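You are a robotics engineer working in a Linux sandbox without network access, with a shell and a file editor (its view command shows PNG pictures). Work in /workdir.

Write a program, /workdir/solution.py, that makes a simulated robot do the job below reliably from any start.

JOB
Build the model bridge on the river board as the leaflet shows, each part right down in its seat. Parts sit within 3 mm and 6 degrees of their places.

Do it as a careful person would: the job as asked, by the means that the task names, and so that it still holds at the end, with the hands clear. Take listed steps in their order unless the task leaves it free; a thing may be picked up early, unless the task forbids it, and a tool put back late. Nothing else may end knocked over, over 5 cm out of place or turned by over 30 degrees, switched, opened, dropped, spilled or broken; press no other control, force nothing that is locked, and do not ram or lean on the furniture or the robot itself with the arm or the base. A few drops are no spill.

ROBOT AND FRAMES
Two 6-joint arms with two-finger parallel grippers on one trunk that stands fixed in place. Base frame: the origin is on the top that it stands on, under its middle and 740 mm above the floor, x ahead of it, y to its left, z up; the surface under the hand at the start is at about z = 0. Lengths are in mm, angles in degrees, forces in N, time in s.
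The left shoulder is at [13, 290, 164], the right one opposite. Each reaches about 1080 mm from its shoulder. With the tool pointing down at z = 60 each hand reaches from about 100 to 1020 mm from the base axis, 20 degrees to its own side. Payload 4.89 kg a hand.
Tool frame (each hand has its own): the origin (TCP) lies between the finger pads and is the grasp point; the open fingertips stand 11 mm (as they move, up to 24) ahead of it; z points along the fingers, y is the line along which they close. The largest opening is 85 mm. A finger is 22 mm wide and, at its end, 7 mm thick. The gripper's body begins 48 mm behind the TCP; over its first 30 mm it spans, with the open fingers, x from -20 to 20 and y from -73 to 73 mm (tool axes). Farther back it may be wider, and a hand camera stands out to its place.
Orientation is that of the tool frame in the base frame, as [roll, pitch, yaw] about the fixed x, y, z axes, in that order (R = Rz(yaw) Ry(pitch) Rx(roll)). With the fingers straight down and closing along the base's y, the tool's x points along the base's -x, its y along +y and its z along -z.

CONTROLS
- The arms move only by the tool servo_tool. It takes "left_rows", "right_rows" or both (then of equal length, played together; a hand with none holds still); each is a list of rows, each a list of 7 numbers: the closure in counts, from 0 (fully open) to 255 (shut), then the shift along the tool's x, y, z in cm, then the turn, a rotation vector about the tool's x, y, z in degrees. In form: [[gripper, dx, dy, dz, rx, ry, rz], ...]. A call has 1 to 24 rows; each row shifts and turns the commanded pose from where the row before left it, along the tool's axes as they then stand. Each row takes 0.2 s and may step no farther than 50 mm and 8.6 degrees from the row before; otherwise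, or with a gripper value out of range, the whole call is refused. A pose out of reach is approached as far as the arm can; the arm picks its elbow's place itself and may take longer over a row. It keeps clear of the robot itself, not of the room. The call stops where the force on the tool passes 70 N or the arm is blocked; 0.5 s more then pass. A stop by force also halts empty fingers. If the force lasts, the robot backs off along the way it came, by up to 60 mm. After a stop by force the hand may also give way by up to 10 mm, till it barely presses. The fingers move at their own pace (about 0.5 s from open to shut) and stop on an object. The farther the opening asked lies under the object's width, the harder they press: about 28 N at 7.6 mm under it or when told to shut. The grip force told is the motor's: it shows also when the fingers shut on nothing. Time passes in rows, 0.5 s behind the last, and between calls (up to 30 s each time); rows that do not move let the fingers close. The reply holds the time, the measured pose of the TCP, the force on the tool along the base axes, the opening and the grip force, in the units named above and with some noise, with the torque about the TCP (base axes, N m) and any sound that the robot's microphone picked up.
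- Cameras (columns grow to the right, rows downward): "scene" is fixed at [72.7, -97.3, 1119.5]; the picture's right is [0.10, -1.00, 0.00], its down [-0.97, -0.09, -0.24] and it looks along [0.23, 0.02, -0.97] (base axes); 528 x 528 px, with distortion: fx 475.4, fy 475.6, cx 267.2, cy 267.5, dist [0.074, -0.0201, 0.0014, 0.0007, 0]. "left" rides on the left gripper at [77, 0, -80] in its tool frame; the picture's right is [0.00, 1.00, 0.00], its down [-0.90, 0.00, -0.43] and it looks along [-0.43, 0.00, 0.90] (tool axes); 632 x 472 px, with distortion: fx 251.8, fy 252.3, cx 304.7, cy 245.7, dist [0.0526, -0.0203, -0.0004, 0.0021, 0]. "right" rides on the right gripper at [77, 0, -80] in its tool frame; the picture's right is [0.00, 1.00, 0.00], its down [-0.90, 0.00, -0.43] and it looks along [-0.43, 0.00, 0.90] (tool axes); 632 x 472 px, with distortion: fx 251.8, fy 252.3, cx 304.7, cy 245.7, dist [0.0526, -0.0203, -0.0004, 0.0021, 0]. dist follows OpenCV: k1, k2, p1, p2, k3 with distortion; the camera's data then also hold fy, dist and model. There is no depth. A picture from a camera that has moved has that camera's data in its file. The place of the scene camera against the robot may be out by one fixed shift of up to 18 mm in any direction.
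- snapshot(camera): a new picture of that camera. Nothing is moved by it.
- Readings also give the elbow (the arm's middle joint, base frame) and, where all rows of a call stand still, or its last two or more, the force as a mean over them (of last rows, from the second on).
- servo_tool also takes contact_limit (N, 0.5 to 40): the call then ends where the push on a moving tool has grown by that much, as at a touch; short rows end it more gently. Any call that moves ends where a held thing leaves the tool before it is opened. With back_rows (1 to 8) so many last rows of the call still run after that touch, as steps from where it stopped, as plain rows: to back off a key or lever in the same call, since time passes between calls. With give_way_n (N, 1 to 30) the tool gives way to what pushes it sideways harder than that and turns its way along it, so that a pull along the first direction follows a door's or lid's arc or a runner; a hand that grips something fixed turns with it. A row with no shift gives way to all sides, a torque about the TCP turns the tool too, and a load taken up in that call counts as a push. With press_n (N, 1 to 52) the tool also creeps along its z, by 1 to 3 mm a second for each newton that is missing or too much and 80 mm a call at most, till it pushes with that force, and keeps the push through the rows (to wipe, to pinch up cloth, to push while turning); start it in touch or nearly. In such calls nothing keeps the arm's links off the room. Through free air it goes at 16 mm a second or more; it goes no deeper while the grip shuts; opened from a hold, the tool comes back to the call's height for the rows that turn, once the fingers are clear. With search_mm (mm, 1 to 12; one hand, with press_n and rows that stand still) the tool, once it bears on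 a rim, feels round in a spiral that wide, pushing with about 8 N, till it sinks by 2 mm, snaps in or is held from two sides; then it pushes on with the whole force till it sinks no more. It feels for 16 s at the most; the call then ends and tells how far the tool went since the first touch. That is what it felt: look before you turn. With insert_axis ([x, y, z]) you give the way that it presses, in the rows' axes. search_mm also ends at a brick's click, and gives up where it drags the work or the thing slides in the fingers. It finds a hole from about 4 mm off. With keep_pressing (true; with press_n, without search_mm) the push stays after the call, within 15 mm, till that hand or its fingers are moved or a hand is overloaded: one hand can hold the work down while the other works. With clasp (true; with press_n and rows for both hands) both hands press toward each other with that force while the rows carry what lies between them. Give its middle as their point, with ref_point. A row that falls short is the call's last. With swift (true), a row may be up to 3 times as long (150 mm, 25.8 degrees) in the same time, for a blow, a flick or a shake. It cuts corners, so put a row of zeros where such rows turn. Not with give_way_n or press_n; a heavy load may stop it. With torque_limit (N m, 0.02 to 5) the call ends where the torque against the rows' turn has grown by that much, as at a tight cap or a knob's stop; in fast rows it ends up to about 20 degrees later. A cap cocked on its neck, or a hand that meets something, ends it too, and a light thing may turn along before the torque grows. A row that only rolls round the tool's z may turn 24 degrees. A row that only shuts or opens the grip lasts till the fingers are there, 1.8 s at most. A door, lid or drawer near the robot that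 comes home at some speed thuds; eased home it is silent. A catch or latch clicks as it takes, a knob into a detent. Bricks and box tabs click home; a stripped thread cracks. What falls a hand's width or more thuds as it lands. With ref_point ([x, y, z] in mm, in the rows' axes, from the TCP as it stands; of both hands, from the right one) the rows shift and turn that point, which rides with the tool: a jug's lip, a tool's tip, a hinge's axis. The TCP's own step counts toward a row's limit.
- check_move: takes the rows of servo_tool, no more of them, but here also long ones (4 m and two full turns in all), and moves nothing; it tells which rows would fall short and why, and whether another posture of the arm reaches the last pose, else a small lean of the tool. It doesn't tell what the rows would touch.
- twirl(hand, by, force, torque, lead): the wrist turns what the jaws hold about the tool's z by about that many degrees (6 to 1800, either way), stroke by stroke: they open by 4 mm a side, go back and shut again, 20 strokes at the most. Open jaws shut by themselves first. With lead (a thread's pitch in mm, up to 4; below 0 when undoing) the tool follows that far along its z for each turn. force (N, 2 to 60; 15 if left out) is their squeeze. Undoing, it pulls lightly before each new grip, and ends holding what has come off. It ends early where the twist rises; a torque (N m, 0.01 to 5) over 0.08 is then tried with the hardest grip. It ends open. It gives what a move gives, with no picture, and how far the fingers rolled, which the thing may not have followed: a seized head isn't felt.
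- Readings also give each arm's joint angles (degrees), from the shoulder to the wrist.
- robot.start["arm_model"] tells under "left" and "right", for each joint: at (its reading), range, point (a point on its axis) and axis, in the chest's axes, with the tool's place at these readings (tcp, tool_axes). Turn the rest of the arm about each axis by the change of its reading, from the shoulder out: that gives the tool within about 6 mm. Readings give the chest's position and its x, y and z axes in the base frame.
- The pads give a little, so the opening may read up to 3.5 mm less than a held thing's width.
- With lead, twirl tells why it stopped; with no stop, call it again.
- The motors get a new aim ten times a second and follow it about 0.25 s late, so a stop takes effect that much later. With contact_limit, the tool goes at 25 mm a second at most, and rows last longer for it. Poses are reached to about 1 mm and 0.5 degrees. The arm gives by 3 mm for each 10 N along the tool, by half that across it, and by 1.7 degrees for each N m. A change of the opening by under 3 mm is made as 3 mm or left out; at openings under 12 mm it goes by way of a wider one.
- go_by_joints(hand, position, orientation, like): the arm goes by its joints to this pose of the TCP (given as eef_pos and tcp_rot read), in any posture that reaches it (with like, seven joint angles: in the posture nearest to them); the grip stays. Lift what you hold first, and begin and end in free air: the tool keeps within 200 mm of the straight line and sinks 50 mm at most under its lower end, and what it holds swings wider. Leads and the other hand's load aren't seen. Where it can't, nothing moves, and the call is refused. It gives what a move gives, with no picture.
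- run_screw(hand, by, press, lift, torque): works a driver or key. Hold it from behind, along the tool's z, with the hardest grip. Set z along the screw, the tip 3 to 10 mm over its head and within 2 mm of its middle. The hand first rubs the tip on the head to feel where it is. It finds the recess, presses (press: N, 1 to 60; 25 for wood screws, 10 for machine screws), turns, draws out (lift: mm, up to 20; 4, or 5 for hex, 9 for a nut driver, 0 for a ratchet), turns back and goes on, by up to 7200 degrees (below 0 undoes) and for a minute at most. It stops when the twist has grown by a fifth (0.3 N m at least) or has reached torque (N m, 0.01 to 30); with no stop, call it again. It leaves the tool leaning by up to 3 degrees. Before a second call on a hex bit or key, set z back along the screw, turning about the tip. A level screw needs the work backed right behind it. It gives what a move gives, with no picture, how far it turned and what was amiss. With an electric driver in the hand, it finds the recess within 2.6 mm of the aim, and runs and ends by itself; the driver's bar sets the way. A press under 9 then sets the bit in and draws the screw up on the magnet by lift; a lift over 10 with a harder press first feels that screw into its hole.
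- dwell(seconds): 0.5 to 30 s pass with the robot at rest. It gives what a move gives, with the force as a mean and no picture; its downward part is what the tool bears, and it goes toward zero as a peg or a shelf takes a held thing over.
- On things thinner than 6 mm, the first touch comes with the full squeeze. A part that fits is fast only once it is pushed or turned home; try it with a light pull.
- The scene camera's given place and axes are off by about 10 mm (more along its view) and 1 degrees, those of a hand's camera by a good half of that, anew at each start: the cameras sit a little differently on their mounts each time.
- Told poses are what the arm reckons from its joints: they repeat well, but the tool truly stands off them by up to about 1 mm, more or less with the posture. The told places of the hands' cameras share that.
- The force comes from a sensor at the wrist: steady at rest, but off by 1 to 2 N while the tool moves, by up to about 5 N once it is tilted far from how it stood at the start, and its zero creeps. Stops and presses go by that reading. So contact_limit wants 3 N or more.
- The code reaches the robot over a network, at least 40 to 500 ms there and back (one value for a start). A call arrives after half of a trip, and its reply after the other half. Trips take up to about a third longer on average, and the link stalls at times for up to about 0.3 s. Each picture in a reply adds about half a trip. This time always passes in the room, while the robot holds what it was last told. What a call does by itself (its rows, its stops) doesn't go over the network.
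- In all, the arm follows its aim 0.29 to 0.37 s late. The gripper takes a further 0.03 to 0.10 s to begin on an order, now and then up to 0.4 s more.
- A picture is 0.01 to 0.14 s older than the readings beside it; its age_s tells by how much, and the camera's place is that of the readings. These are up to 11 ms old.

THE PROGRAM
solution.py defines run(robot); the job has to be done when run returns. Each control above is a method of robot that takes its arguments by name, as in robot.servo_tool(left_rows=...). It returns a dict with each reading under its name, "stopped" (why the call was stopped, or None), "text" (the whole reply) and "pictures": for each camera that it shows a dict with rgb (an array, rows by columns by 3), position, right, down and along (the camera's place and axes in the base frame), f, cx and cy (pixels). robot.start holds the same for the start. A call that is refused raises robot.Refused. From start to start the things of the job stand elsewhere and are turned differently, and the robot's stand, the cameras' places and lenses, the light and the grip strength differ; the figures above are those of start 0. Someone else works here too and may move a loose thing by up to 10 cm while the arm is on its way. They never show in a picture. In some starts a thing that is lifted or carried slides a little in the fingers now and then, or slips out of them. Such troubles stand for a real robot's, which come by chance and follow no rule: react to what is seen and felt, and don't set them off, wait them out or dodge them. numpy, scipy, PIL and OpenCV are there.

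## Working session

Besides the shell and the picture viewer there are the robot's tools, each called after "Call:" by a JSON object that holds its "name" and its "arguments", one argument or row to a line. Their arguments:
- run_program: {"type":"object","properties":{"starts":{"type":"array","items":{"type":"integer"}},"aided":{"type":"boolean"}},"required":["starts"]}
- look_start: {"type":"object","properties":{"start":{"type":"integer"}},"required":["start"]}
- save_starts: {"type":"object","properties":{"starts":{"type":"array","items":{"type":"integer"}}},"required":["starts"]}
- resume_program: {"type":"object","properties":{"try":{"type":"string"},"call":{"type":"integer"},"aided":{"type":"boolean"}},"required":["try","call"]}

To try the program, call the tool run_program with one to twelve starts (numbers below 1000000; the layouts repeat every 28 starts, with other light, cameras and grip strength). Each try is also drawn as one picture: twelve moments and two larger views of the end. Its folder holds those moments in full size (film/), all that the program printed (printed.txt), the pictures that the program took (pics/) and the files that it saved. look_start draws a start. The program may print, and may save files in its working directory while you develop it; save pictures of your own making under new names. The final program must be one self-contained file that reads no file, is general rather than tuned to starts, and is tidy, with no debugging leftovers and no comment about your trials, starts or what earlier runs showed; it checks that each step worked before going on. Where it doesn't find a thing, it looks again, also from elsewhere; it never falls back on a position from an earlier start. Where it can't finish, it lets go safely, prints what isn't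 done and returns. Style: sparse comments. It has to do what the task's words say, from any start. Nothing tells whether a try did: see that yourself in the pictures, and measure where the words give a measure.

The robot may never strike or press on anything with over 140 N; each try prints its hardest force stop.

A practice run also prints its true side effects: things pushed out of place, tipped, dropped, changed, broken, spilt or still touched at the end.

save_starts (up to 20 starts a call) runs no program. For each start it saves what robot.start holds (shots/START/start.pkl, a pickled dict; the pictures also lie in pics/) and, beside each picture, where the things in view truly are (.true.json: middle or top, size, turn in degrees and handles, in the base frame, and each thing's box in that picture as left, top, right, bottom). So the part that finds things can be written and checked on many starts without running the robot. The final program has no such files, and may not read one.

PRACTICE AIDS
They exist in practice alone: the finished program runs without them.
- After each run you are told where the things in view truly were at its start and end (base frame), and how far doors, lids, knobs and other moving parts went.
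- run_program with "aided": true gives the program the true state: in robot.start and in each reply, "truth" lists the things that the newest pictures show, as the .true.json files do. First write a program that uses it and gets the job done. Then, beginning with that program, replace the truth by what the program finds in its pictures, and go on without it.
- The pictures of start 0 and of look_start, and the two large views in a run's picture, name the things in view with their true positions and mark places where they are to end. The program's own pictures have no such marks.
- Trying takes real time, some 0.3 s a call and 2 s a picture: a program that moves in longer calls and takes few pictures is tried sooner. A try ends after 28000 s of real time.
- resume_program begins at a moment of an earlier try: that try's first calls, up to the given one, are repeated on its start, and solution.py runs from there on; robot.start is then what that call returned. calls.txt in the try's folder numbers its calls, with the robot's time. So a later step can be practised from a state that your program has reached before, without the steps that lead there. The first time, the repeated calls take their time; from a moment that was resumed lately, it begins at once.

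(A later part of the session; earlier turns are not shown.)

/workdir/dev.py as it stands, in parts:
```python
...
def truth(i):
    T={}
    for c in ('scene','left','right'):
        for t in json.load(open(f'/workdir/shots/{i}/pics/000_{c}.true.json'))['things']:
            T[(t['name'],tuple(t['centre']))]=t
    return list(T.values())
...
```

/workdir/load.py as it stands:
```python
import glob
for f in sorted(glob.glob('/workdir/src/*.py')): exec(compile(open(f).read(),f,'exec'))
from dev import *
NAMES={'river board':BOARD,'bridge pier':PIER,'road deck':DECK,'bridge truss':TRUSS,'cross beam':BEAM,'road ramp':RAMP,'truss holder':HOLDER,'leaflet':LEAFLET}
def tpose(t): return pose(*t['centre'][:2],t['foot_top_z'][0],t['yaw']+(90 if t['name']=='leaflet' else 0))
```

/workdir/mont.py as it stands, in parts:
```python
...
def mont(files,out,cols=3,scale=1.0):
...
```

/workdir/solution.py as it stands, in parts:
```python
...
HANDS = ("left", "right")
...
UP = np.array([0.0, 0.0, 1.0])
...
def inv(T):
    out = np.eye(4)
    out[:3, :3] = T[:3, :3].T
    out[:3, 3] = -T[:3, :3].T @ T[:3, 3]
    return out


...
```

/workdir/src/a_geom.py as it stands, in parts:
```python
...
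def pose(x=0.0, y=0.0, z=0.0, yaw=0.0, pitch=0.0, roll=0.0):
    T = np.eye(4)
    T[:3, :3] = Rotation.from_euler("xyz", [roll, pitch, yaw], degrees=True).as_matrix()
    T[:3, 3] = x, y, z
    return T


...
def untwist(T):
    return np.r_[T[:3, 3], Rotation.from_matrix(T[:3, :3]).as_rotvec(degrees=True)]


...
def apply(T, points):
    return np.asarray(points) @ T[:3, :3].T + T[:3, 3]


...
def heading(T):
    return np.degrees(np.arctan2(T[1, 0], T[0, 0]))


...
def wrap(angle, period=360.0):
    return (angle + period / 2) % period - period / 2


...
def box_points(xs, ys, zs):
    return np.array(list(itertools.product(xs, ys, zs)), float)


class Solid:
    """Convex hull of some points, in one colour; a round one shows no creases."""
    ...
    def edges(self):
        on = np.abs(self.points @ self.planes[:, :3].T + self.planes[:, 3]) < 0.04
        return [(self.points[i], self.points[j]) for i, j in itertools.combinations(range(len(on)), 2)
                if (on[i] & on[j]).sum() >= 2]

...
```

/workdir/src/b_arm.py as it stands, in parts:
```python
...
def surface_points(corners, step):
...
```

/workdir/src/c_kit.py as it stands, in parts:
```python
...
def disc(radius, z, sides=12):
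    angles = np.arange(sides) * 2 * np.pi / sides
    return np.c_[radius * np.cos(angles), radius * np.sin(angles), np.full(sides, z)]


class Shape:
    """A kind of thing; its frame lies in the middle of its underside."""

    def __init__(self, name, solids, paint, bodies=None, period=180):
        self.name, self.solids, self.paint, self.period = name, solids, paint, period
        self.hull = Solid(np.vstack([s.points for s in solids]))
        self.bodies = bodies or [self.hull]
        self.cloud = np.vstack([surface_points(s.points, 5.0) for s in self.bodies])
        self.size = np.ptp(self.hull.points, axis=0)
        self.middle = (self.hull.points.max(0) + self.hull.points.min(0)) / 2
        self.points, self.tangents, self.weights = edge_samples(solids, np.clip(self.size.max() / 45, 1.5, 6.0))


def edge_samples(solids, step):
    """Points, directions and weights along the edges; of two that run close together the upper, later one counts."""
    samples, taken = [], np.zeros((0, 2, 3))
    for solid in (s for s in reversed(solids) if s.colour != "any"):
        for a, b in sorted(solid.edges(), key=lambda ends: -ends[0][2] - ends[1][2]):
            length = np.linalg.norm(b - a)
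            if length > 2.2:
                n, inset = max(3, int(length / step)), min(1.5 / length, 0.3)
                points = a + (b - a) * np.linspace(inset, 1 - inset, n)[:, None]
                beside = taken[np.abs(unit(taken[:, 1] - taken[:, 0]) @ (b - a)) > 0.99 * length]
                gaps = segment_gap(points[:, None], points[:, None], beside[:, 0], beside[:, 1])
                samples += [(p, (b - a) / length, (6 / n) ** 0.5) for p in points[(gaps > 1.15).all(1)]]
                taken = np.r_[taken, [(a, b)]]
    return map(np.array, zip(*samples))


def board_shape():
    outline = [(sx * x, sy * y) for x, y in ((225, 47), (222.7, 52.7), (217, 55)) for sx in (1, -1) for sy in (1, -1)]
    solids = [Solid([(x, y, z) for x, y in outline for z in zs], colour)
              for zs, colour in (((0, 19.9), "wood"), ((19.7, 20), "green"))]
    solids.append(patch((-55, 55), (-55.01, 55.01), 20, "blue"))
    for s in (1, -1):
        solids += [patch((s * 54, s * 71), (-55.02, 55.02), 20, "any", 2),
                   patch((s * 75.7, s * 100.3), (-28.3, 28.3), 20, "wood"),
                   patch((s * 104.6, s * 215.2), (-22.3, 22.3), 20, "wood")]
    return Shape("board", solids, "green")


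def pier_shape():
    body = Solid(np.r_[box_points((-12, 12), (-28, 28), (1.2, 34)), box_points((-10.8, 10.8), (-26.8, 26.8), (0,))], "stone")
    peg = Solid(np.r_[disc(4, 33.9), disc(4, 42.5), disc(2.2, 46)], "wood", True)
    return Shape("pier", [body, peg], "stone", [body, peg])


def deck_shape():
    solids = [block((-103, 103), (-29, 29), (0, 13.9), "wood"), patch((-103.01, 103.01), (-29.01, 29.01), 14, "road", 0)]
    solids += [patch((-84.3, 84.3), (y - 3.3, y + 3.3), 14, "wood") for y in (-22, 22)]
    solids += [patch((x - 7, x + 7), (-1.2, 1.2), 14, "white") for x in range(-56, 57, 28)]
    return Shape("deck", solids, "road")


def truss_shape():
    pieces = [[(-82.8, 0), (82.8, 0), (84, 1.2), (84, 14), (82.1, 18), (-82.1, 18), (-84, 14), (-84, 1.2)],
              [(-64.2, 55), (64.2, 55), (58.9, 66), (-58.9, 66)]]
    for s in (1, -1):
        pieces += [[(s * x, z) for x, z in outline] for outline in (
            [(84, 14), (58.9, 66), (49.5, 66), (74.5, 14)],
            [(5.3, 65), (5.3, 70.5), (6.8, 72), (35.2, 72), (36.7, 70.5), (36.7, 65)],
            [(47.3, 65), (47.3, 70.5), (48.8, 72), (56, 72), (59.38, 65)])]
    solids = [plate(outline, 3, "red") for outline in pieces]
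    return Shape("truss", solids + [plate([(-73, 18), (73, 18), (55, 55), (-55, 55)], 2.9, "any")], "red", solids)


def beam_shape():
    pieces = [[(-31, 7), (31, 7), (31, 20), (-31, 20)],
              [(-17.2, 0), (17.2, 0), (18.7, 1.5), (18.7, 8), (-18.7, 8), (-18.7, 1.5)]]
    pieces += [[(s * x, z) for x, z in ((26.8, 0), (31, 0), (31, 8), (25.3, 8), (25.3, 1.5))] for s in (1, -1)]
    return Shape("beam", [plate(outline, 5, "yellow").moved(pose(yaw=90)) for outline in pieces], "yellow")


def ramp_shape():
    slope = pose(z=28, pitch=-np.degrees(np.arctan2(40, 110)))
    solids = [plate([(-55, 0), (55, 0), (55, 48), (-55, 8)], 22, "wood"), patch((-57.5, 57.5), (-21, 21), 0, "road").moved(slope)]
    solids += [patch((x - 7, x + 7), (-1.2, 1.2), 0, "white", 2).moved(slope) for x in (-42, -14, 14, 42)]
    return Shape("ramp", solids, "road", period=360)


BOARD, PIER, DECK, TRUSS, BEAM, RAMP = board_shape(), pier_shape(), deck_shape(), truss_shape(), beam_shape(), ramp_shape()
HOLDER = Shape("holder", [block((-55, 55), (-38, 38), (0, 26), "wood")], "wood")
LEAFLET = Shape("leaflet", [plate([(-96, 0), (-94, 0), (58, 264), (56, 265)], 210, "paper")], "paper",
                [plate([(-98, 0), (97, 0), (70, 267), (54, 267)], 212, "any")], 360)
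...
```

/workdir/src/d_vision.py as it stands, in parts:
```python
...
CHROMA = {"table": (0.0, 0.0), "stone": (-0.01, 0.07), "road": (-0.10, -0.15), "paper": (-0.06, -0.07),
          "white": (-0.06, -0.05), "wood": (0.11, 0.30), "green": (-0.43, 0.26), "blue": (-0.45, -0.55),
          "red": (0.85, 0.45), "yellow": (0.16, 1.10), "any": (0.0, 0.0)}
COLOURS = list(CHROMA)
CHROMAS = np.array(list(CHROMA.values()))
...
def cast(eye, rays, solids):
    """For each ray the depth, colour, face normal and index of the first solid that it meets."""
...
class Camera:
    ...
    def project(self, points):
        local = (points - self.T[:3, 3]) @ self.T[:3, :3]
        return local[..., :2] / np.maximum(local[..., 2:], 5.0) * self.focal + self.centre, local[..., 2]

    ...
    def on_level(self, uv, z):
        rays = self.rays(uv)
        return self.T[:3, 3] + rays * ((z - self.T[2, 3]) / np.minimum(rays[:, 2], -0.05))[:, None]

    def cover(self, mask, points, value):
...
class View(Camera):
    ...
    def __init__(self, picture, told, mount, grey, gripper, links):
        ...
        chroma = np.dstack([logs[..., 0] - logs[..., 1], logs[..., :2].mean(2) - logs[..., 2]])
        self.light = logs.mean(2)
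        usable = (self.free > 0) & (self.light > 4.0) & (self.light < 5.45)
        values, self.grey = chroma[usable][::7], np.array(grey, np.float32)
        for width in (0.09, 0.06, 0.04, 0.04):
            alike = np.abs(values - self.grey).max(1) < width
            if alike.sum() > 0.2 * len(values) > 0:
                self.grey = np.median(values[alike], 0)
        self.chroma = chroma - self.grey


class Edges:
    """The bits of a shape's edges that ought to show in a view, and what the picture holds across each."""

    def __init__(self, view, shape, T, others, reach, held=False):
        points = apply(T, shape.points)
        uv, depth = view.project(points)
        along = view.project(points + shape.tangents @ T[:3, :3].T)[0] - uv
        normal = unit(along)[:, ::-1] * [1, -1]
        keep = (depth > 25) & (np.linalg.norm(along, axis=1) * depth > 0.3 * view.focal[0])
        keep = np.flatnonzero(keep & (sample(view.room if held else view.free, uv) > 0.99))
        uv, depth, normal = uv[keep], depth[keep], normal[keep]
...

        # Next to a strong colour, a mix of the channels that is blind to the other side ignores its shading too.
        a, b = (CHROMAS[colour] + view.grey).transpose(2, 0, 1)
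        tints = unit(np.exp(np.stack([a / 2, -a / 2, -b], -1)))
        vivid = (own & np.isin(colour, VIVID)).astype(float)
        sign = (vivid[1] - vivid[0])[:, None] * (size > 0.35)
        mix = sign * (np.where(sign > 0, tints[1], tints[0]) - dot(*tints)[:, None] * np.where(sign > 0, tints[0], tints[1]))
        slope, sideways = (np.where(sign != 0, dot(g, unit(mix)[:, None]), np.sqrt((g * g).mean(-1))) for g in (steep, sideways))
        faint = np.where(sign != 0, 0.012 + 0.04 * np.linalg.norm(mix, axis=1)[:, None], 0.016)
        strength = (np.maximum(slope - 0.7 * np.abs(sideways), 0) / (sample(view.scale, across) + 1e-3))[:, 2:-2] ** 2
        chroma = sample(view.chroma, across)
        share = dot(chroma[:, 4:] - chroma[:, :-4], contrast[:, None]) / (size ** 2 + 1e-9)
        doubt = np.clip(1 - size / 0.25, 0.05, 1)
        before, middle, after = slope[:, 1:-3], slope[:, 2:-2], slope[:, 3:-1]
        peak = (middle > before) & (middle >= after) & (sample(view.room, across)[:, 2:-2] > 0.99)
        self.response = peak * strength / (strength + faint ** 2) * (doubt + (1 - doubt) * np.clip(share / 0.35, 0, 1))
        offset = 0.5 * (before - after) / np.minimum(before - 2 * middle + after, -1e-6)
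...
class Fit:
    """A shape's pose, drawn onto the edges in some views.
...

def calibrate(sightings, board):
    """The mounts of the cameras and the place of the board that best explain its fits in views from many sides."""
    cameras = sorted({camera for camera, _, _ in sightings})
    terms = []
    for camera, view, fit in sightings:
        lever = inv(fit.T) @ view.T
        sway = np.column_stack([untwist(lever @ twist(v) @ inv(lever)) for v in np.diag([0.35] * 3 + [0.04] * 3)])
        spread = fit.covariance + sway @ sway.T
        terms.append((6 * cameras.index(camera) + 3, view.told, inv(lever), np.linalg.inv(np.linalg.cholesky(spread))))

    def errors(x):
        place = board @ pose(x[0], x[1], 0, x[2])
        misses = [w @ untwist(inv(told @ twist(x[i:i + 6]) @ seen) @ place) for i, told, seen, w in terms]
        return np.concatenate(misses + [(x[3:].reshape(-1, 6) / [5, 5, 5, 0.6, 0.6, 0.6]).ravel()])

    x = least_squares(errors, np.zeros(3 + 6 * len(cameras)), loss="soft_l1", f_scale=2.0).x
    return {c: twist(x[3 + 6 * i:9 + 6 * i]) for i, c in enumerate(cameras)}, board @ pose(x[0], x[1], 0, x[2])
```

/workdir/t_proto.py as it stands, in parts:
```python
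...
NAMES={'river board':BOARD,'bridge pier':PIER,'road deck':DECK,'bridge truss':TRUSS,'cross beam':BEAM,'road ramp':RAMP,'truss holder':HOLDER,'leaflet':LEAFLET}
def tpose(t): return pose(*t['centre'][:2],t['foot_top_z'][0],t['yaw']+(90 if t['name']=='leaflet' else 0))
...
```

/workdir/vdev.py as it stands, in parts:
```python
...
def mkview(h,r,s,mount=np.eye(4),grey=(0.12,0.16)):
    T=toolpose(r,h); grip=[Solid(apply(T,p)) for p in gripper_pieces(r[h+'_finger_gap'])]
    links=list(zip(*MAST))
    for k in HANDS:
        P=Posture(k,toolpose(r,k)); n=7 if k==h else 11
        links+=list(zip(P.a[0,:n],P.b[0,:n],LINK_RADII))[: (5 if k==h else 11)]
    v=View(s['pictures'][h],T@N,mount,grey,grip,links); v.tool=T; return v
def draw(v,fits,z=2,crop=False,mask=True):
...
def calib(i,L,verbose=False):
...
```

```bash
cd /workdir && python - <<'E'
s=open('src/c_kit.py').read()
a=s.index("class Shape:")
b=s.index("def edge_samples")
s=s[:a]+'''class Shape:
    """A kind of thing: its solids as seen, its bodies as bumped into, and samples along its edges."""

    def __init__(self, name, solids, bodies=None, period=180, samples=None):
        self.name, self.solids, self.period = name, solids, period
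        self.hull = Solid(np.vstack([s.points for s in solids]))
        self.bodies = bodies or [self.hull]
        self.size = np.ptp(self.hull.points, axis=0)
        self.middle = (self.hull.points.max(0) + self.hull.points.min(0)) / 2
        self.points, self.tangents, self.weights = samples or edge_samples(solids, np.clip(self.size.max() / 45, 1.5, 6.0))

    @functools.cached_property
    def cloud(self):
        return np.vstack([surface_points(s.points, 6.0) for s in self.bodies])


def moved(solids, T):
    return [s.moved(T) for s in solids]


def joined(name, members, period=180):
    """One shape out of several (shape, pose) pairs."""
    samples = zip(*((apply(T, s.points), s.tangents @ T[:3, :3].T, s.weights) for s, T in members))
    return Shape(name, [b for s, T in members for b in moved(s.solids, T)], [b for s, T in members for b in moved(s.bodies, T)],
                 period, [np.concatenate(column) for column in samples])


'''+s[b:]
s=s.replace('Shape("board", solids, "green")','Shape("board", solids)')
s=s.replace('''    body = Solid(np.r_[box_points((-12, 12), (-28, 28), (1.2, 34)), box_points((-10.8, 10.8), (-26.8, 26.8), (0,))], "stone")''',
'''    body = Solid(np.r_[box_points((-11.95, 11.95), (-27.9, 27.9), (1, 33.9)), box_points((-11, 11), (-27, 27), (0,))], "stone")''')
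s=s.replace("disc(4, 33.9)","disc(4, 33.8)")
s=s.replace('Shape("pier", [body, peg], "stone", [body, peg])','Shape("pier", [body, peg], [body, peg])')
s=s.replace('Shape("deck", solids, "road")','Shape("deck", solids)')
s=s.replace('''2.9, "any")], "red", solids)''','''2.9, "any")])''')
s=s.replace('''for outline in pieces], "yellow")''','''for outline in pieces])''')
s=s.replace('Shape("ramp", solids, "road", period=360)','Shape("ramp", solids, period=360)')
s=s.replace('''(0, 26), "wood")], "wood")''','''(0, 26), "wood")])
HOLDER_SLOTS = [pose(0, y, 12) for y in (22, -22)]
RACK = joined("rack", [(HOLDER, pose())] + [(TRUSS, T) for T in HOLDER_SLOTS])''')
s=s.replace('''210, "paper")], "paper",''','''210, "paper")],''')
open('src/c_kit.py','w').write(s)

s=open('src/d_vision.py').read()
s=s.replace('''        self.chroma = chroma - self.grey
''','''        self.chroma = chroma - self.grey
        self.light -= np.median(self.light[usable][::7][alike]) if alike.any() else 4.8

    @functools.cached_property
    def likeness(self):
        """For each colour, how much each pixel looks like it."""
        a, b = cv2.split(cv2.GaussianBlur(self.chroma, (0, 0), 0.7))
        maps = np.zeros((len(COLOURS), *a.shape), np.float16)
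        for name, windows in WINDOWS.items():
            shares = [np.interp(v, w, (0, 1, 1, 0)) for v, w in zip((a - 0.65 * b, b, self.light), windows)]
            maps[COLOURS.index(name)] = np.min(shares, 0)
        return maps
''')
s=s.replace('''COLOURS = list(CHROMA)''','''# Where each colour's pixels lie: across and along the drift of the light's colour, and in brightness.
WINDOWS = {"table": ((-0.035, -0.02, 0.03, 0.05), (-0.1, -0.06, 0.09, 0.14)),
           "stone": ((-0.12, -0.09, -0.038, -0.018), (-0.04, 0.0, 0.18, 0.26)),
           "road": ((-0.07, -0.04, 0.03, 0.06), (-0.35, -0.25, -0.1, -0.05), (-2.0, -1.5, 0.25, 0.45)),
           "paper": ((-0.09, -0.06, -0.012, 0.005), (-0.2, -0.14, -0.02, 0.02), (-0.1, 0.15, 3, 4)),
           "wood": ((-0.22, -0.16, -0.03, 0.01), (0.13, 0.2, 0.5, 0.62)),
           "green": ((-0.9, -0.75, -0.42, -0.28), (0.0, 0.12, 0.4, 0.52)),
           "blue": ((-0.35, -0.25, 0.02, 0.08), (-1.2, -0.9, -0.3, -0.15)),
           "red": ((0.3, 0.45, 1.2, 1.5), (0.1, 0.25, 0.9, 1.2)),
           "yellow": ((-1.5, -1.2, -0.3, -0.18), (0.48, 0.65, 2.2, 2.6))}
COLOURS = list(CHROMA)''')
s=s.replace('''        faint = np.where''','''        rounded = (colour == COLOURS.index("stone")).all(0)
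        slope[rounded] = 1.4 * ndimage.gaussian_filter1d(slope[rounded], 1.3)
        faint = np.where''')
a=s.index("def calibrate")
s=s[:a]+'''class Template:
    """A shape as spots of colour seen from above, within a ring that is free of its main colour."""

    def __init__(self, shape):
        self.shape = shape
        low, high = shape.hull.points.min(0), shape.hull.points.max(0)
        spots = np.random.default_rng(0).uniform(low, high, (1500, 3)) * [1, 1, 0]
        eye = 1e5 * UP
        depth, colour, _, index = cast(eye, (spots - eye) / 1e5, shape.solids)
        shown = (index >= 0) & np.isin(colour, [COLOURS.index(c) for c in WINDOWS])
        spots[shown, 2] = 1e5 - depth[shown] - 1
        counts = np.bincount(colour[shown], minlength=len(COLOURS))
        self.main = int(np.argmax(counts * np.where(np.array(COLOURS) == "wood", 0.1, 1)))
        self.spots, self.colours = spots[shown][:90], colour[shown][:90]
        if counts[self.main] > 0.9 * shown.sum():
            self.spots[::3, 2] *= 0.25
        self.level = self.spots[self.colours == self.main, 2].mean()
        self.area = counts[self.main] / len(spots) * shape.size[0] * shape.size[1]
        self.stride = float(np.clip(shape.size[:2].min() / 4, 4, 25))
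        t = np.linspace(-1, 1, 9)
        rim = np.r_[[(x, s) for x in t for s in (-1, 1)], [(s, y) for y in t for s in (-1, 1)]]
        ring = shape.middle[:2] + rim * (shape.size[:2] / 2 + self.stride)
        nearest = np.linalg.norm(ring[:, None] - self.spots[:, :2], axis=-1).argsort(1)[:, :4]
        self.ring = np.r_[np.c_[ring, self.spots[nearest, 2].max(1)], np.c_[ring, np.full(len(ring), low[2])]]

    def scores(self, view, places, yaws):
        """For each heading and place: how well the colours agree, and what share of the spots is in sight."""
        turned = np.array([apply(pose(yaw=yaw), np.r_[self.spots, self.ring]) for yaw in yaws], np.float32)
        uv = view.project(turned[:, None] + np.asarray(places, np.float32)[:, None])[0]
        u, v = (np.clip(uv[..., i] + 0.5, 0, view.size[i] - 1).astype(int) for i in (0, 1))
        n, free = len(self.spots), view.free[v, u]
        alike = view.likeness[np.r_[self.colours, np.full(len(self.ring), self.main)], v, u] * free
        around = np.minimum(*np.split(alike[..., n:], 2, -1)).mean(-1)
        seen = free[..., :n].mean(-1)
        return alike[..., :n].mean(-1) / np.maximum(seen, 0.6) - around, seen

    def agreement(self, view, T):
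        return [float(v[0, 0]) for v in self.scores(view, [T[:3, 3]], [heading(T)])]

    def seeds(self, view, unexplained, level):
        """Places of the patches of its main colour that are big enough and lie over the table."""
        mask = ((view.likeness[self.main] > 0.5) & unexplained).astype(np.uint8)
        mask = cv2.morphologyEx(mask, cv2.MORPH_OPEN, np.ones((3, 3)))
        count, labels = cv2.connectedComponents(cv2.dilate(mask, np.ones((5, 5))))
        found = []
        for i, box in enumerate(ndimage.find_objects(labels), 1):
            v, u = np.nonzero((labels[box] == i) & (mask[box] > 0))
            points = view.on_level(np.c_[u + box[1].start, v + box[0].start], level + self.level)
            area = ((view.project(points)[1] ** 3).sum() / view.focal.prod()) / max(view.T[2, 3] - level - self.level, 30)
            middle = np.median(points, 0)
            far = np.linalg.norm(middle - view.T[:3, 3]) > 480 + 1.2 * self.shape.size.max()
            if area > 0.15 * self.area and len(u) > 25 and not far:
                found.append((abs(np.log(area / self.area)), middle))
        return [middle for _, middle in sorted(found, key=lambda f: f[0])[:6]]

    def guesses(self, view, seed, level):
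        """The likeliest pose round a seed, and its reverse where that differs."""
        turn = float(np.clip(1200 / self.shape.size[:2].max(), 5, 15))
        best = np.r_[seed[:2], 0.0]
        for reach, stride, yaws in ((0.4 * self.shape.size.max(), 2 * self.stride, np.arange(0, self.shape.period, turn)),
                                    (2 * self.stride, self.stride / 2, np.arange(-3, 4) * turn / 2)):
            steps = stride * np.arange(-int(reach / stride), int(reach / stride) + 1)
            places = box_points(best[0] + steps, best[1] + steps, (level,))
            score = self.scores(view, places, best[2] + yaws)[0]
            i, j = np.unravel_index(score.argmax(), score.shape)
            best = np.r_[places[j, :2], best[2] + yaws[i]]
        flips = range(0, self.shape.period, 180) if score.max() > 0.35 else ()
        return [pose(*best[:2], level, best[2] + flip) for flip in flips]


template = functools.cache(Template)


'''+s[a:]
open('src/d_vision.py','w').write(s)
E
cat > t8.py <<'E'
exec(open('vdev.py').read())
import sys
for i in map(int,sys.argv[1:]):
    L=pickle.load(open(f'runs/007_start{i}/log.pkl','rb')); M,B=calib(i,L) if i!=13 else ({h:np.eye(4) for h in HANDS},None)
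    ims=[]; T0=time.time()
    for k,l in enumerate(L):
        h,r,s=l[:3]; v=mkview(h,r,s,M[h]); un=v.free>0; fits=[]; out=[]
        th=[(NAMES[t['name']],tpose(t)) for t in s['truth'] if t['name'] in NAMES]
        th+=[(RACK,T) for sh,T in th if sh is HOLDER]
        for sh in (LEAFLET,BOARD,RACK,DECK,RAMP,BEAM,PIER):
            tp=template(sh); t0=time.time()
            for seed in tp.seeds(v,un,0):
                fs=[Fit([v],sh,g,(10,10,1,.3,.3,8),search=(1.2*tp.stride,1.2*tp.stride,0,0,0,np.clip(900/sh.size.max(),3,12))) for g in tp.guesses(v,seed,0)]
                if not fs: continue
                f=max(fs,key=lambda f:f.support); ag=tp.agreement(v,f.T)
                e=min([untwist(inv(T)@f.T) for s2,T in th if s2 is sh] or [np.full(6,999.)],key=lambda e:np.hypot(*e[:2]))
                e[5]=wrap(e[5],sh.period); ok=np.hypot(*e[:2])<(5 if sh is not LEAFLET else 30) and abs(e[5])<5
                out.append(f"{'' if ok else '!!'}{sh.name}({'/'.join(f'{q.support:.2f}' for q in fs)} n{f.count} c{ag[0]:.2f} s{ag[1]:.1f}"+(f" e{e[[0,1,5]].round(0)})" if not ok or sh is LEAFLET else ')'))
                fits.append(f)
                if f.support>0.5 and ag[0]>0.45:
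                    m=np.zeros(un.shape,np.uint8); v.cover(m,apply(f.T,sh.hull.points),1); un&=cv2.dilate(m,np.ones((7,7)))==0
        print(i,k,' '.join(out)); ims.append(draw(v,fits,1,mask=False))
    print(time.time()-T0); mont(ims[:9],f'v/d{i}.png',3)
E
python t8.py 0 5
```

```text
0 0 !!leaflet(0.12/0.16 n100 c0.46 s0.5 e[999. 999. -81.]) !!leaflet(0.19/0.18 n175 c0.48 s0.7 e[999. 999. -81.]) board(0.86 n271 c0.85 s0.7) !!rack(0.10 n528 c0.47 s1.0 e[999. 999. -81.]) !!rack(0.72 n387 c0.48 s0.9 e[999. 999. -81.]) deck(0.63 n330 c0.69 s1.0) beam(0.70 n188 c0.91 s1.0) pier(0.55 n191 c0.94 s1.0) pier(0.58 n271 c0.86 s1.0) !!pier(0.18 n263 c0.50 s1.0 e[ 123. -258.   52.])
0 1 !!leaflet(0.14/0.08 n71 c0.51 s0.6 e[-159.   25. -165.]) board(0.86 n338 c0.93 s1.0) board(0.86 n338 c0.93 s1.0) !!rack(0.20 n398 c0.36 s0.9 e[  0. -43.   0.]) deck(0.72 n370 c0.73 s1.0) !!deck(0.09 n284 c0.37 s0.8 e[ 255. -690.   37.]) !!ramp(0.08/0.11 n202 c0.65 s0.9 e[ -7.  -8. 151.]) beam(0.73 n215 c0.90 s1.0) pier(0.51 n166 c0.82 s0.6) !!pier(0.33 n270 c0.26 s1.0 e[-65.  70.  60.]) !!pier(0.21 n140 c0.21 s0.6 e[ 30. 238.   9.])
0 2 !!leaflet(0.08/0.12 n67 c0.23 s0.3 e[-55. -67.  45.]) board(0.90 n231 c0.98 s0.7) board(0.90 n231 c0.98 s0.7) !!rack(0.12 n377 c0.24 s0.7 e[-23.  12.  60.]) beam(0.72 n216 c0.94 s1.0) !!beam(0.21 n107 c0.43 s0.5 e[-113.  125.   20.]) pier(0.62 n253 c0.81 s1.0) !!pier(0.47 n105 c0.38 s0.6 e[-66.  81.  55.]) !!pier(0.21 n259 c0.18 s1.0 e[ 44. 211.  59.]) !!pier(0.31 n241 c0.17 s0.9 e[-19. 221.  63.])
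0 3 board(0.90 n333 c0.92 s1.0) board(0.90 n333 c0.92 s1.0) !!rack(0.10 n293 c0.46 s0.6 e[ -2.   0. -67.]) !!deck(0.18 n198 c0.41 s0.5 e[111.  -2.  -5.]) !!deck(0.13 n184 c0.41 s0.5 e[ 262. -692.   43.]) !!ramp(0.25/0.04 n192 c0.47 s0.7 e[239. 634. 168.]) !!ramp(0.34/0.08 n222 c0.59 s0.7 e[ -4.   3. 134.]) beam(0.75 n126 c0.99 s0.7)
0 4 board(0.91 n279 c0.95 s0.9) board(0.91 n279 c0.95 s0.9) !!rack(0.17 n351 c0.51 s1.0 e[  7. -33.  30.]) deck(0.60 n198 c0.66 s0.8) !!ramp(0.06/0.06 n156 c0.38 s0.7 e[-155.  776.  -52.]) !!beam(0.34 n102 c0.82 s0.6 e[-1. 15.  1.]) !!pier(0.39 n149 c0.79 s0.6 e[-15.  11. -58.]) pier(0.91 n74 c0.40 s0.4)
0 5 !!leaflet(0.33/0.17 n109 c0.76 s0.6 e[999. 999. -81.]) !!leaflet(0.08/0.19 n107 c0.24 s0.4 e[999. 999. -81.]) !!rack(0.15 n546 c0.32 s1.0 e[-6. 21. 31.]) !!rack(0.27 n562 c0.48 s1.0 e[41.  3.  3.]) !!deck(0.05 n365 c0.17 s1.0 e[ 777. -904.  -58.]) !!deck(0.08 n377 c0.37 s1.0 e[ 555. -681.   38.]) !!deck(0.20 n193 c0.54 s0.5 e[ 257. -687.   49.]) ramp(0.58/0.75 n236 c0.78 s1.0) ramp(0.41/0.81 n254 c0.79 s0.9) !!ramp(0.18/0.17 n295 c0.57 s1.0 e[  31. -265.  100.]) beam(0.88 n170 c0.91 s1.0) beam(0.66 n188 c0.90 s1.0)
0 6 !!leaflet(0.33/0.34 n75 c0.29 s0.4 e[-22.   7.   9.]) board(0.87 n342 c0.94 s0.8) board(0.87 n342 c0.94 s0.8) !!rack(0.20 n391 c0.29 s0.7 e[-16. -27.  26.]) !!rack(0.19 n463 c0.31 s0.9 e[-8. -8. 15.]) !!deck(0.03 n297 c0.26 s1.0 e[ 541. -169.  -46.]) !!deck(0.19 n395 c0.46 s1.0 e[ 486. -737.   31.]) !!deck(0.20 n380 c0.40 s1.0 e[ 259. -682.   33.]) !!deck(0.22 n218 c0.36 s0.7 e[129.  -1.   1.]) !!deck(0.11 n297 c0.39 s0.8 e[ 589. -771.  -60.]) ramp(0.75/0.09 n279 c0.68 s1.0) ramp(0.79/0.15 n247 c0.72 s1.0) !!ramp(0.20/0.26 n152 c0.41 s0.5 e[ -26. -140.  -74.]) beam(0.89 n164 c0.97 s0.8) beam(0.75 n217 c0.99 s1.0)
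0 7 !!leaflet(0.16/0.09 n145 c0.32 s0.6 e[-82.  34. 142.]) board(0.84 n424 c0.94 s0.9) board(0.85 n424 c0.94 s0.9) !!rack(0.14 n332 c0.43 s0.7 e[-3.  7. 25.]) rack(0.74 n375 c0.60 s0.7) beam(0.96 n216 c1.00 s1.0) !!pier(0.27 n250 c0.32 s1.0 e[ 22. 200.  50.]) !!pier(0.43 n229 c0.31 s0.7 e[-55. 164. -39.]) !!pier(0.90 n59 c0.10 s0.2 e[-15. -17. -87.])
0 8 board(0.89 n338 c0.87 s1.0) board(0.89 n338 c0.87 s1.0) !!rack(0.12 n523 c0.38 s1.0 e[  8. -39. -41.]) !!deck(0.09 n331 c0.42 s0.9 e[ 263. -690.   41.]) ramp(0.84/0.10 n258 c0.70 s1.0) !!ramp(0.28/0.22 n162 c0.43 s0.7 e[ 365.  298. -125.]) !!ramp(0.14/0.16 n169 c0.17 s0.6 e[337. 164. -36.]) !!beam(0.32 n93 c0.73 s0.6 e[  3.  -8. -13.]) beam(0.79 n143 c0.99 s0.9)
0 9 board(0.90 n181 c0.80 s0.5) rack(0.69 n377 c0.40 s0.9) !!deck(0.09 n219 c0.52 s0.9 e[ 621. -715.   61.]) !!deck(0.12 n187 c0.51 s0.5 e[ 266. -687.   43.]) !!deck(0.10 n218 c0.51 s0.8 e[ 641. -689.   67.]) !!ramp(0.17/0.07 n193 c0.56 s0.8 e[-1.  1. 33.]) !!ramp(0.16/0.09 n157 c0.37 s0.7 e[ 58. -51. -19.]) !!ramp(0.06/0.03 n52 c0.37 s0.6 e[-256. -115.   59.]) beam(0.76 n192 c1.00 s1.0)
6.135498523712158
5 0 !!leaflet(0.15/0.16 n169 c0.62 s0.7 e[54. 15. 44.]) !!leaflet(0.01/0.07 n138 c0.28 s0.6 e[269. 496. 104.]) !!rack(0.75 n520 c0.71 s0.9 e[999. 999. -81.]) !!rack(0.75 n520 c0.71 s0.9 e[999. 999. -81.]) deck(0.69 n341 c0.73 s0.8) beam(0.73 n169 c0.96 s1.0) !!pier(0.11 n202 c0.60 s0.7 e[ 31. 407.  57.]) pier(0.51 n259 c0.93 s1.0)
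5 1 leaflet(0.23/0.55 n62 c0.74 s0.7 e[12.  5. -1.]) !!leaflet(0.08/0.14 n109 c0.32 s0.5 e[-428.  -70.  169.]) board(0.88 n410 c0.91 s1.0) board(0.88 n410 c0.91 s1.0) rack(0.55 n522 c0.37 s1.0) deck(0.71 n382 c0.74 s1.0) !!deck(0.07 n380 c0.24 s1.0 e[ 400. -479.   40.]) !!deck(0.10 n164 c0.51 s0.5 e[ 653. -503.  -54.]) ramp(0.66/0.08 n279 c0.68 s1.0) beam(0.77 n182 c0.97 s1.0) pier(0.49 n261 c0.97 s1.0)
5 2 !!leaflet(0.23/0.09 n97 c0.71 s0.6 e[  -2.    0. -134.]) board(0.87 n275 c0.95 s0.7) board(0.87 n275 c0.95 s0.7) !!rack(0.14 n457 c0.28 s1.0 e[ -1. -17.  19.]) rack(0.66 n522 c0.55 s1.0) !!deck(0.12 n338 c0.41 s1.0 e[ 476. -476.    2.]) !!deck(0.13 n178 c0.53 s0.5 e[ 642. -500.  -61.]) ramp(0.64/0.08 n208 c0.48 s1.0) !!ramp(0.06/0.14 n147 c0.44 s0.6 e[ 0.  8. 34.]) beam(0.73 n180 c1.00 s1.0) !!beam(0.37 n188 c0.78 s1.0 e[ 123. -276.   -7.]) !!beam(0.13 n182 c0.51 s1.0 e[ 101. -164.   88.]) !!beam(0.07 n190 c0.36 s1.0 e[ 108. -155.  -66.]) !!beam(0.13 n182 c0.52 s1.0 e[ 101. -164.   88.]) beam(0.70 n203 c0.98 s1.0) pier(0.63 n192 c0.91 s0.8) !!pier(0.26 n191 c0.42 s0.8 e[ 67. -16.  28.]) !!pier(0.26 n177 c0.45 s0.7 e[ 222. -382.  -77.]) !!pier(0.10 n262 c0.42 s1.0 e[ -15. -219.  -27.]) !!pier(0.24 n166 c0.51 s0.6 e[ 227. -381.  -77.])
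5 3 !!leaflet(0.17/0.08 n76 c0.33 s0.6 e[-157.   14. -163.]) board(0.91 n338 c0.94 s1.0) board(0.91 n338 c0.94 s1.0) rack(0.63 n476 c0.40 s1.0) !!deck(0.03 n272 c0.30 s0.6 e[ 529. -466.   -6.]) !!ramp(0.23/0.10 n294 c0.79 s1.0 e[ 33. -10. 147.]) !!ramp(0.12/0.12 n139 c0.28 s0.5 e[-23. 581.  92.]) !!ramp(0.11/0.08 n230 c0.44 s0.8 e[ -43.  -10. -107.]) !!beam(0.24 n135 c0.54 s0.5 e[ -3.  26. -46.]) beam(0.83 n124 c1.00 s0.8) beam(0.66 n194 c1.00 s1.0) pier(0.65 n176 c0.94 s0.9) !!pier(0.15 n263 c0.39 s1.0 e[  -6. -167.  -42.])
5 4 !!leaflet(0.07/0.15 n105 c0.32 s0.5 e[-20. -20.  86.]) board(0.90 n229 c0.94 s0.7) board(0.90 n229 c0.94 s0.7) rack(0.65 n466 c0.31 s0.9) deck(0.53 n310 c0.71 s0.9) !!ramp(0.11/0.12 n84 c0.16 s0.3 e[-216.  216. -169.]) beam(0.64 n197 c1.00 s1.0) pier(0.66 n207 c0.90 s0.8) pier(0.64 n254 c0.94 s1.0) !!pier(0.36 n257 c0.25 s1.0 e[  29. -181.  -16.])
5 5 !!leaflet(0.04/0.08 n145 c0.48 s0.7 e[ 269. -325.  100.]) !!leaflet(0.12/0.12 n161 c0.41 s0.7 e[ 131. -227. -160.]) !!board(0.18 n244 c0.35 s0.4 e[-1. 76.  1.]) !!rack(0.19 n214 c0.38 s0.6 e[ -4.   8. -43.]) !!deck(0.15 n202 c0.57 s0.5 e[ 377. -506.   47.]) !!deck(0.08 n330 c0.35 s1.0 e[ 626. -512.  -76.]) ramp(0.69/0.29 n293 c0.70 s1.0) ramp(0.57/0.81 n236 c0.75 s1.0) !!ramp(0.16/0.15 n216 c0.23 s1.0 e[107. 241.  98.]) beam(0.73 n168 c0.78 s1.0) !!pier(0.10 n267 c0.57 s1.0 e[ -22. -407.   21.])
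5 6 !!leaflet(0.31/0.16 n105 c0.58 s0.6 e[  9. -34. 155.]) board(0.89 n321 c0.95 s0.8) board(0.89 n321 c0.95 s0.8) rack(0.77 n574 c0.35 s1.0) rack(0.77 n574 c0.35 s1.0) !!deck(0.21 n377 c0.37 s1.0 e[ 399. -481.   34.]) !!deck(0.04 n184 c0.35 s0.6 e[656.  -6. -35.]) !!deck(0.06 n183 c0.29 s0.5 e[687. -28. -35.]) ramp(0.53/0.76 n236 c0.74 s1.0) beam(0.82 n214 c0.99 s1.0) beam(0.74 n190 c0.98 s1.0) !!pier(0.11 n220 c0.60 s0.9 e[-132. -527.   43.]) !!pier(0.17 n269 c0.29 s1.0 e[  88. -397.  -32.]) !!pier(0.23 n272 c0.21 s1.0 e[ -20. -424.   38.])
5 7 !!leaflet(0.07/0.12 n161 c0.60 s0.7 e[ -7. -84. 128.]) board(0.83 n356 c0.95 s0.7) board(0.83 n356 c0.95 s0.7) !!rack(0.27 n564 c0.39 s1.0 e[38.  3.  4.]) !!rack(0.31 n563 c0.45 s1.0 e[42.  0.  0.]) !!deck(0.03 n265 c0.27 s0.7 e[ 466. -468.  -10.]) ramp(0.75/0.36 n239 c0.74 s1.0) !!ramp(0.17/0.14 n149 c0.58 s1.0 e[-31. 562. -87.]) beam(0.83 n68 c0.65 s0.4) beam(0.73 n215 c0.99 s1.0) beam(0.68 n201 c0.97 s1.0) !!pier(0.24 n179 c0.41 s0.8 e[ 255. -201.  -51.]) pier(0.62 n280 c0.94 s1.0) !!pier(0.13 n219 c0.62 s0.9 e[ 149. -376.   80.]) !!pier(0.20 n217 c0.57 s1.0 e[  47. -453.  -15.]) !!pier(0.48 n150 c0.31 s0.9 e[ 99. -81. -47.])
5 8 !!leaflet(0.10/0.13 n71 c0.13 s0.3 e[-72. -22. -57.]) board(0.92 n338 c0.94 s1.0) board(0.92 n338 c0.94 s1.0) rack(0.68 n378 c0.47 s0.6) rack(0.68 n378 c0.47 s0.6) !!rack(0.12 n362 c0.34 s0.6 e[-22. -12. -62.]) !!deck(0.08 n380 c0.47 s1.0 e[ 407. -481.   29.]) !!ramp(0.34/0.10 n294 c0.80 s1.0 e[ 20.  -5. 154.]) !!ramp(0.12/0.17 n147 c0.17 s0.5 e[257. 288.  35.]) !!ramp(0.14/0.07 n192 c0.18 s0.7 e[-38. 548. -91.]) !!beam(0.35 n117 c0.60 s0.5 e[ 17.  -6. -36.]) beam(0.82 n153 c1.00 s0.9) beam(0.74 n196 c0.99 s1.0) !!pier(0.16 n248 c0.36 s1.0 e[-162. -525.  -35.]) !!pier(0.09 n257 c0.39 s1.0 e[-193.   33.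  -46.]) pier(0.66 n254 c0.94 s1.0) !!pier(0.34 n167 c0.35 s0.6 e[  57. -166.   74.]) !!pier(0.42 n185 c0.23 s0.8 e[ 64. -18. -73.])
5 9 !!leaflet(0.13/0.11 n137 c0.74 s0.5 e[ 61. -81.  81.]) !!leaflet(0.15/0.15 n73 c0.37 s0.5 e[-464. -251.  -30.]) board(0.92 n177 c0.83 s0.5) !!rack(0.13 n521 c0.38 s1.0 e[ -1. -12.  23.]) !!deck(0.07 n374 c0.23 s1.0 e[ 409. -473.   39.]) !!deck(0.13 n342 c0.43 s1.0 e[ 650. -503.  -55.]) !!ramp(0.27/0.31 n278 c0.46 s1.0 e[31. -8. -1.]) !!ramp(0.28/0.09 n234 c0.50 s1.0 e[ -16.   -6. -132.]) beam(0.82 n112 c1.00 s0.7) beam(0.81 n189 c1.00 s1.0) !!pier(0.28 n149 c0.17 s0.7 e[  60. -168.  -49.])
6.547403335571289
```

View /workdir/v/d5.png

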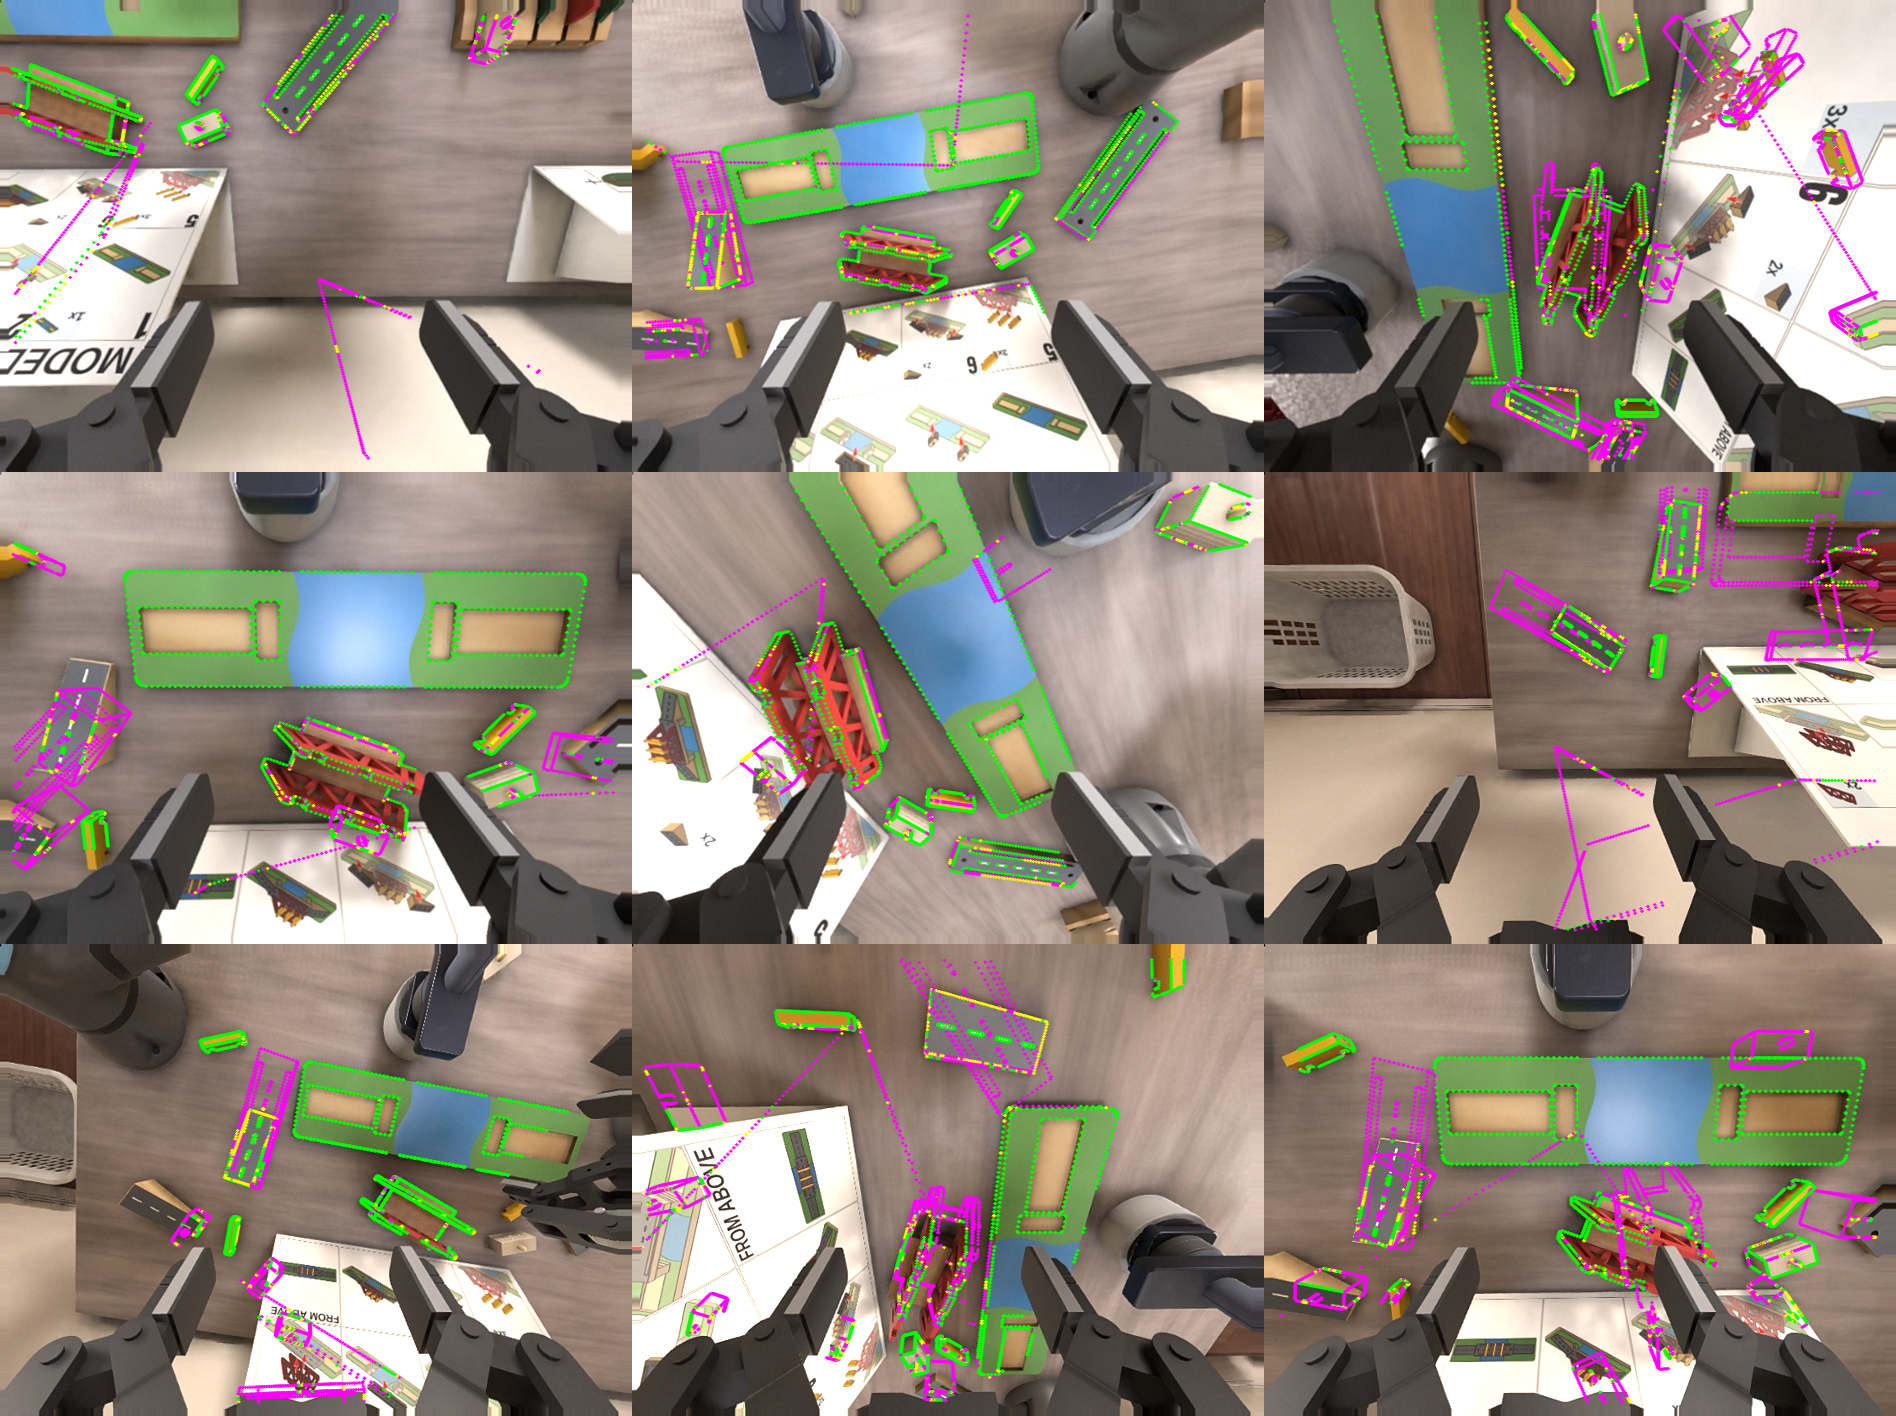

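```bash
cd /workdir && cat > t9.py <<'E'
exec(open('vdev.py').read())
print([t for t in truth(5) if t['name']=='leaflet'])
ims=[]
for i,k in ((5,0),(5,5),(0,0),(2,0)):
    L=pickle.load(open(f'runs/007_start{i}/log.pkl','rb')); M,B=calib(i,L)
    h,r,s=L[k][:3]; v=mkview(h,r,s,M[h]); im=cv2.cvtColor(v.rgb,cv2.COLOR_RGB2BGR); im=cv2.resize(im,None,fx=1.5,fy=1.5)
    for t in truth(i):
        if t['name']=='leaflet':
            T=tpose(t)
            for a,b in LEAFLET.bodies[0].edges():
                uv,d=v.project(apply(T,a+(b-a)*np.linspace(0,1,40)[:,None]))
                for p in uv[d>20]: cv2.circle(im,tuple((p*1.5).round().astype(int)),1,(0,0,255),-1)
    ims.append(im)
mont(ims,'v/a.png',2)
E
python t9.py
```

```text
[{'name': 'leaflet', 'centre': [457.0, 51.0, 133.0], 'size': [420.0, 193.0, 265.0], 'yaw': -90.0, 'tilt': 0, 'foot_top_z': [0.0, 265.0], 'box': [411, 109, 642, 400]}]
```

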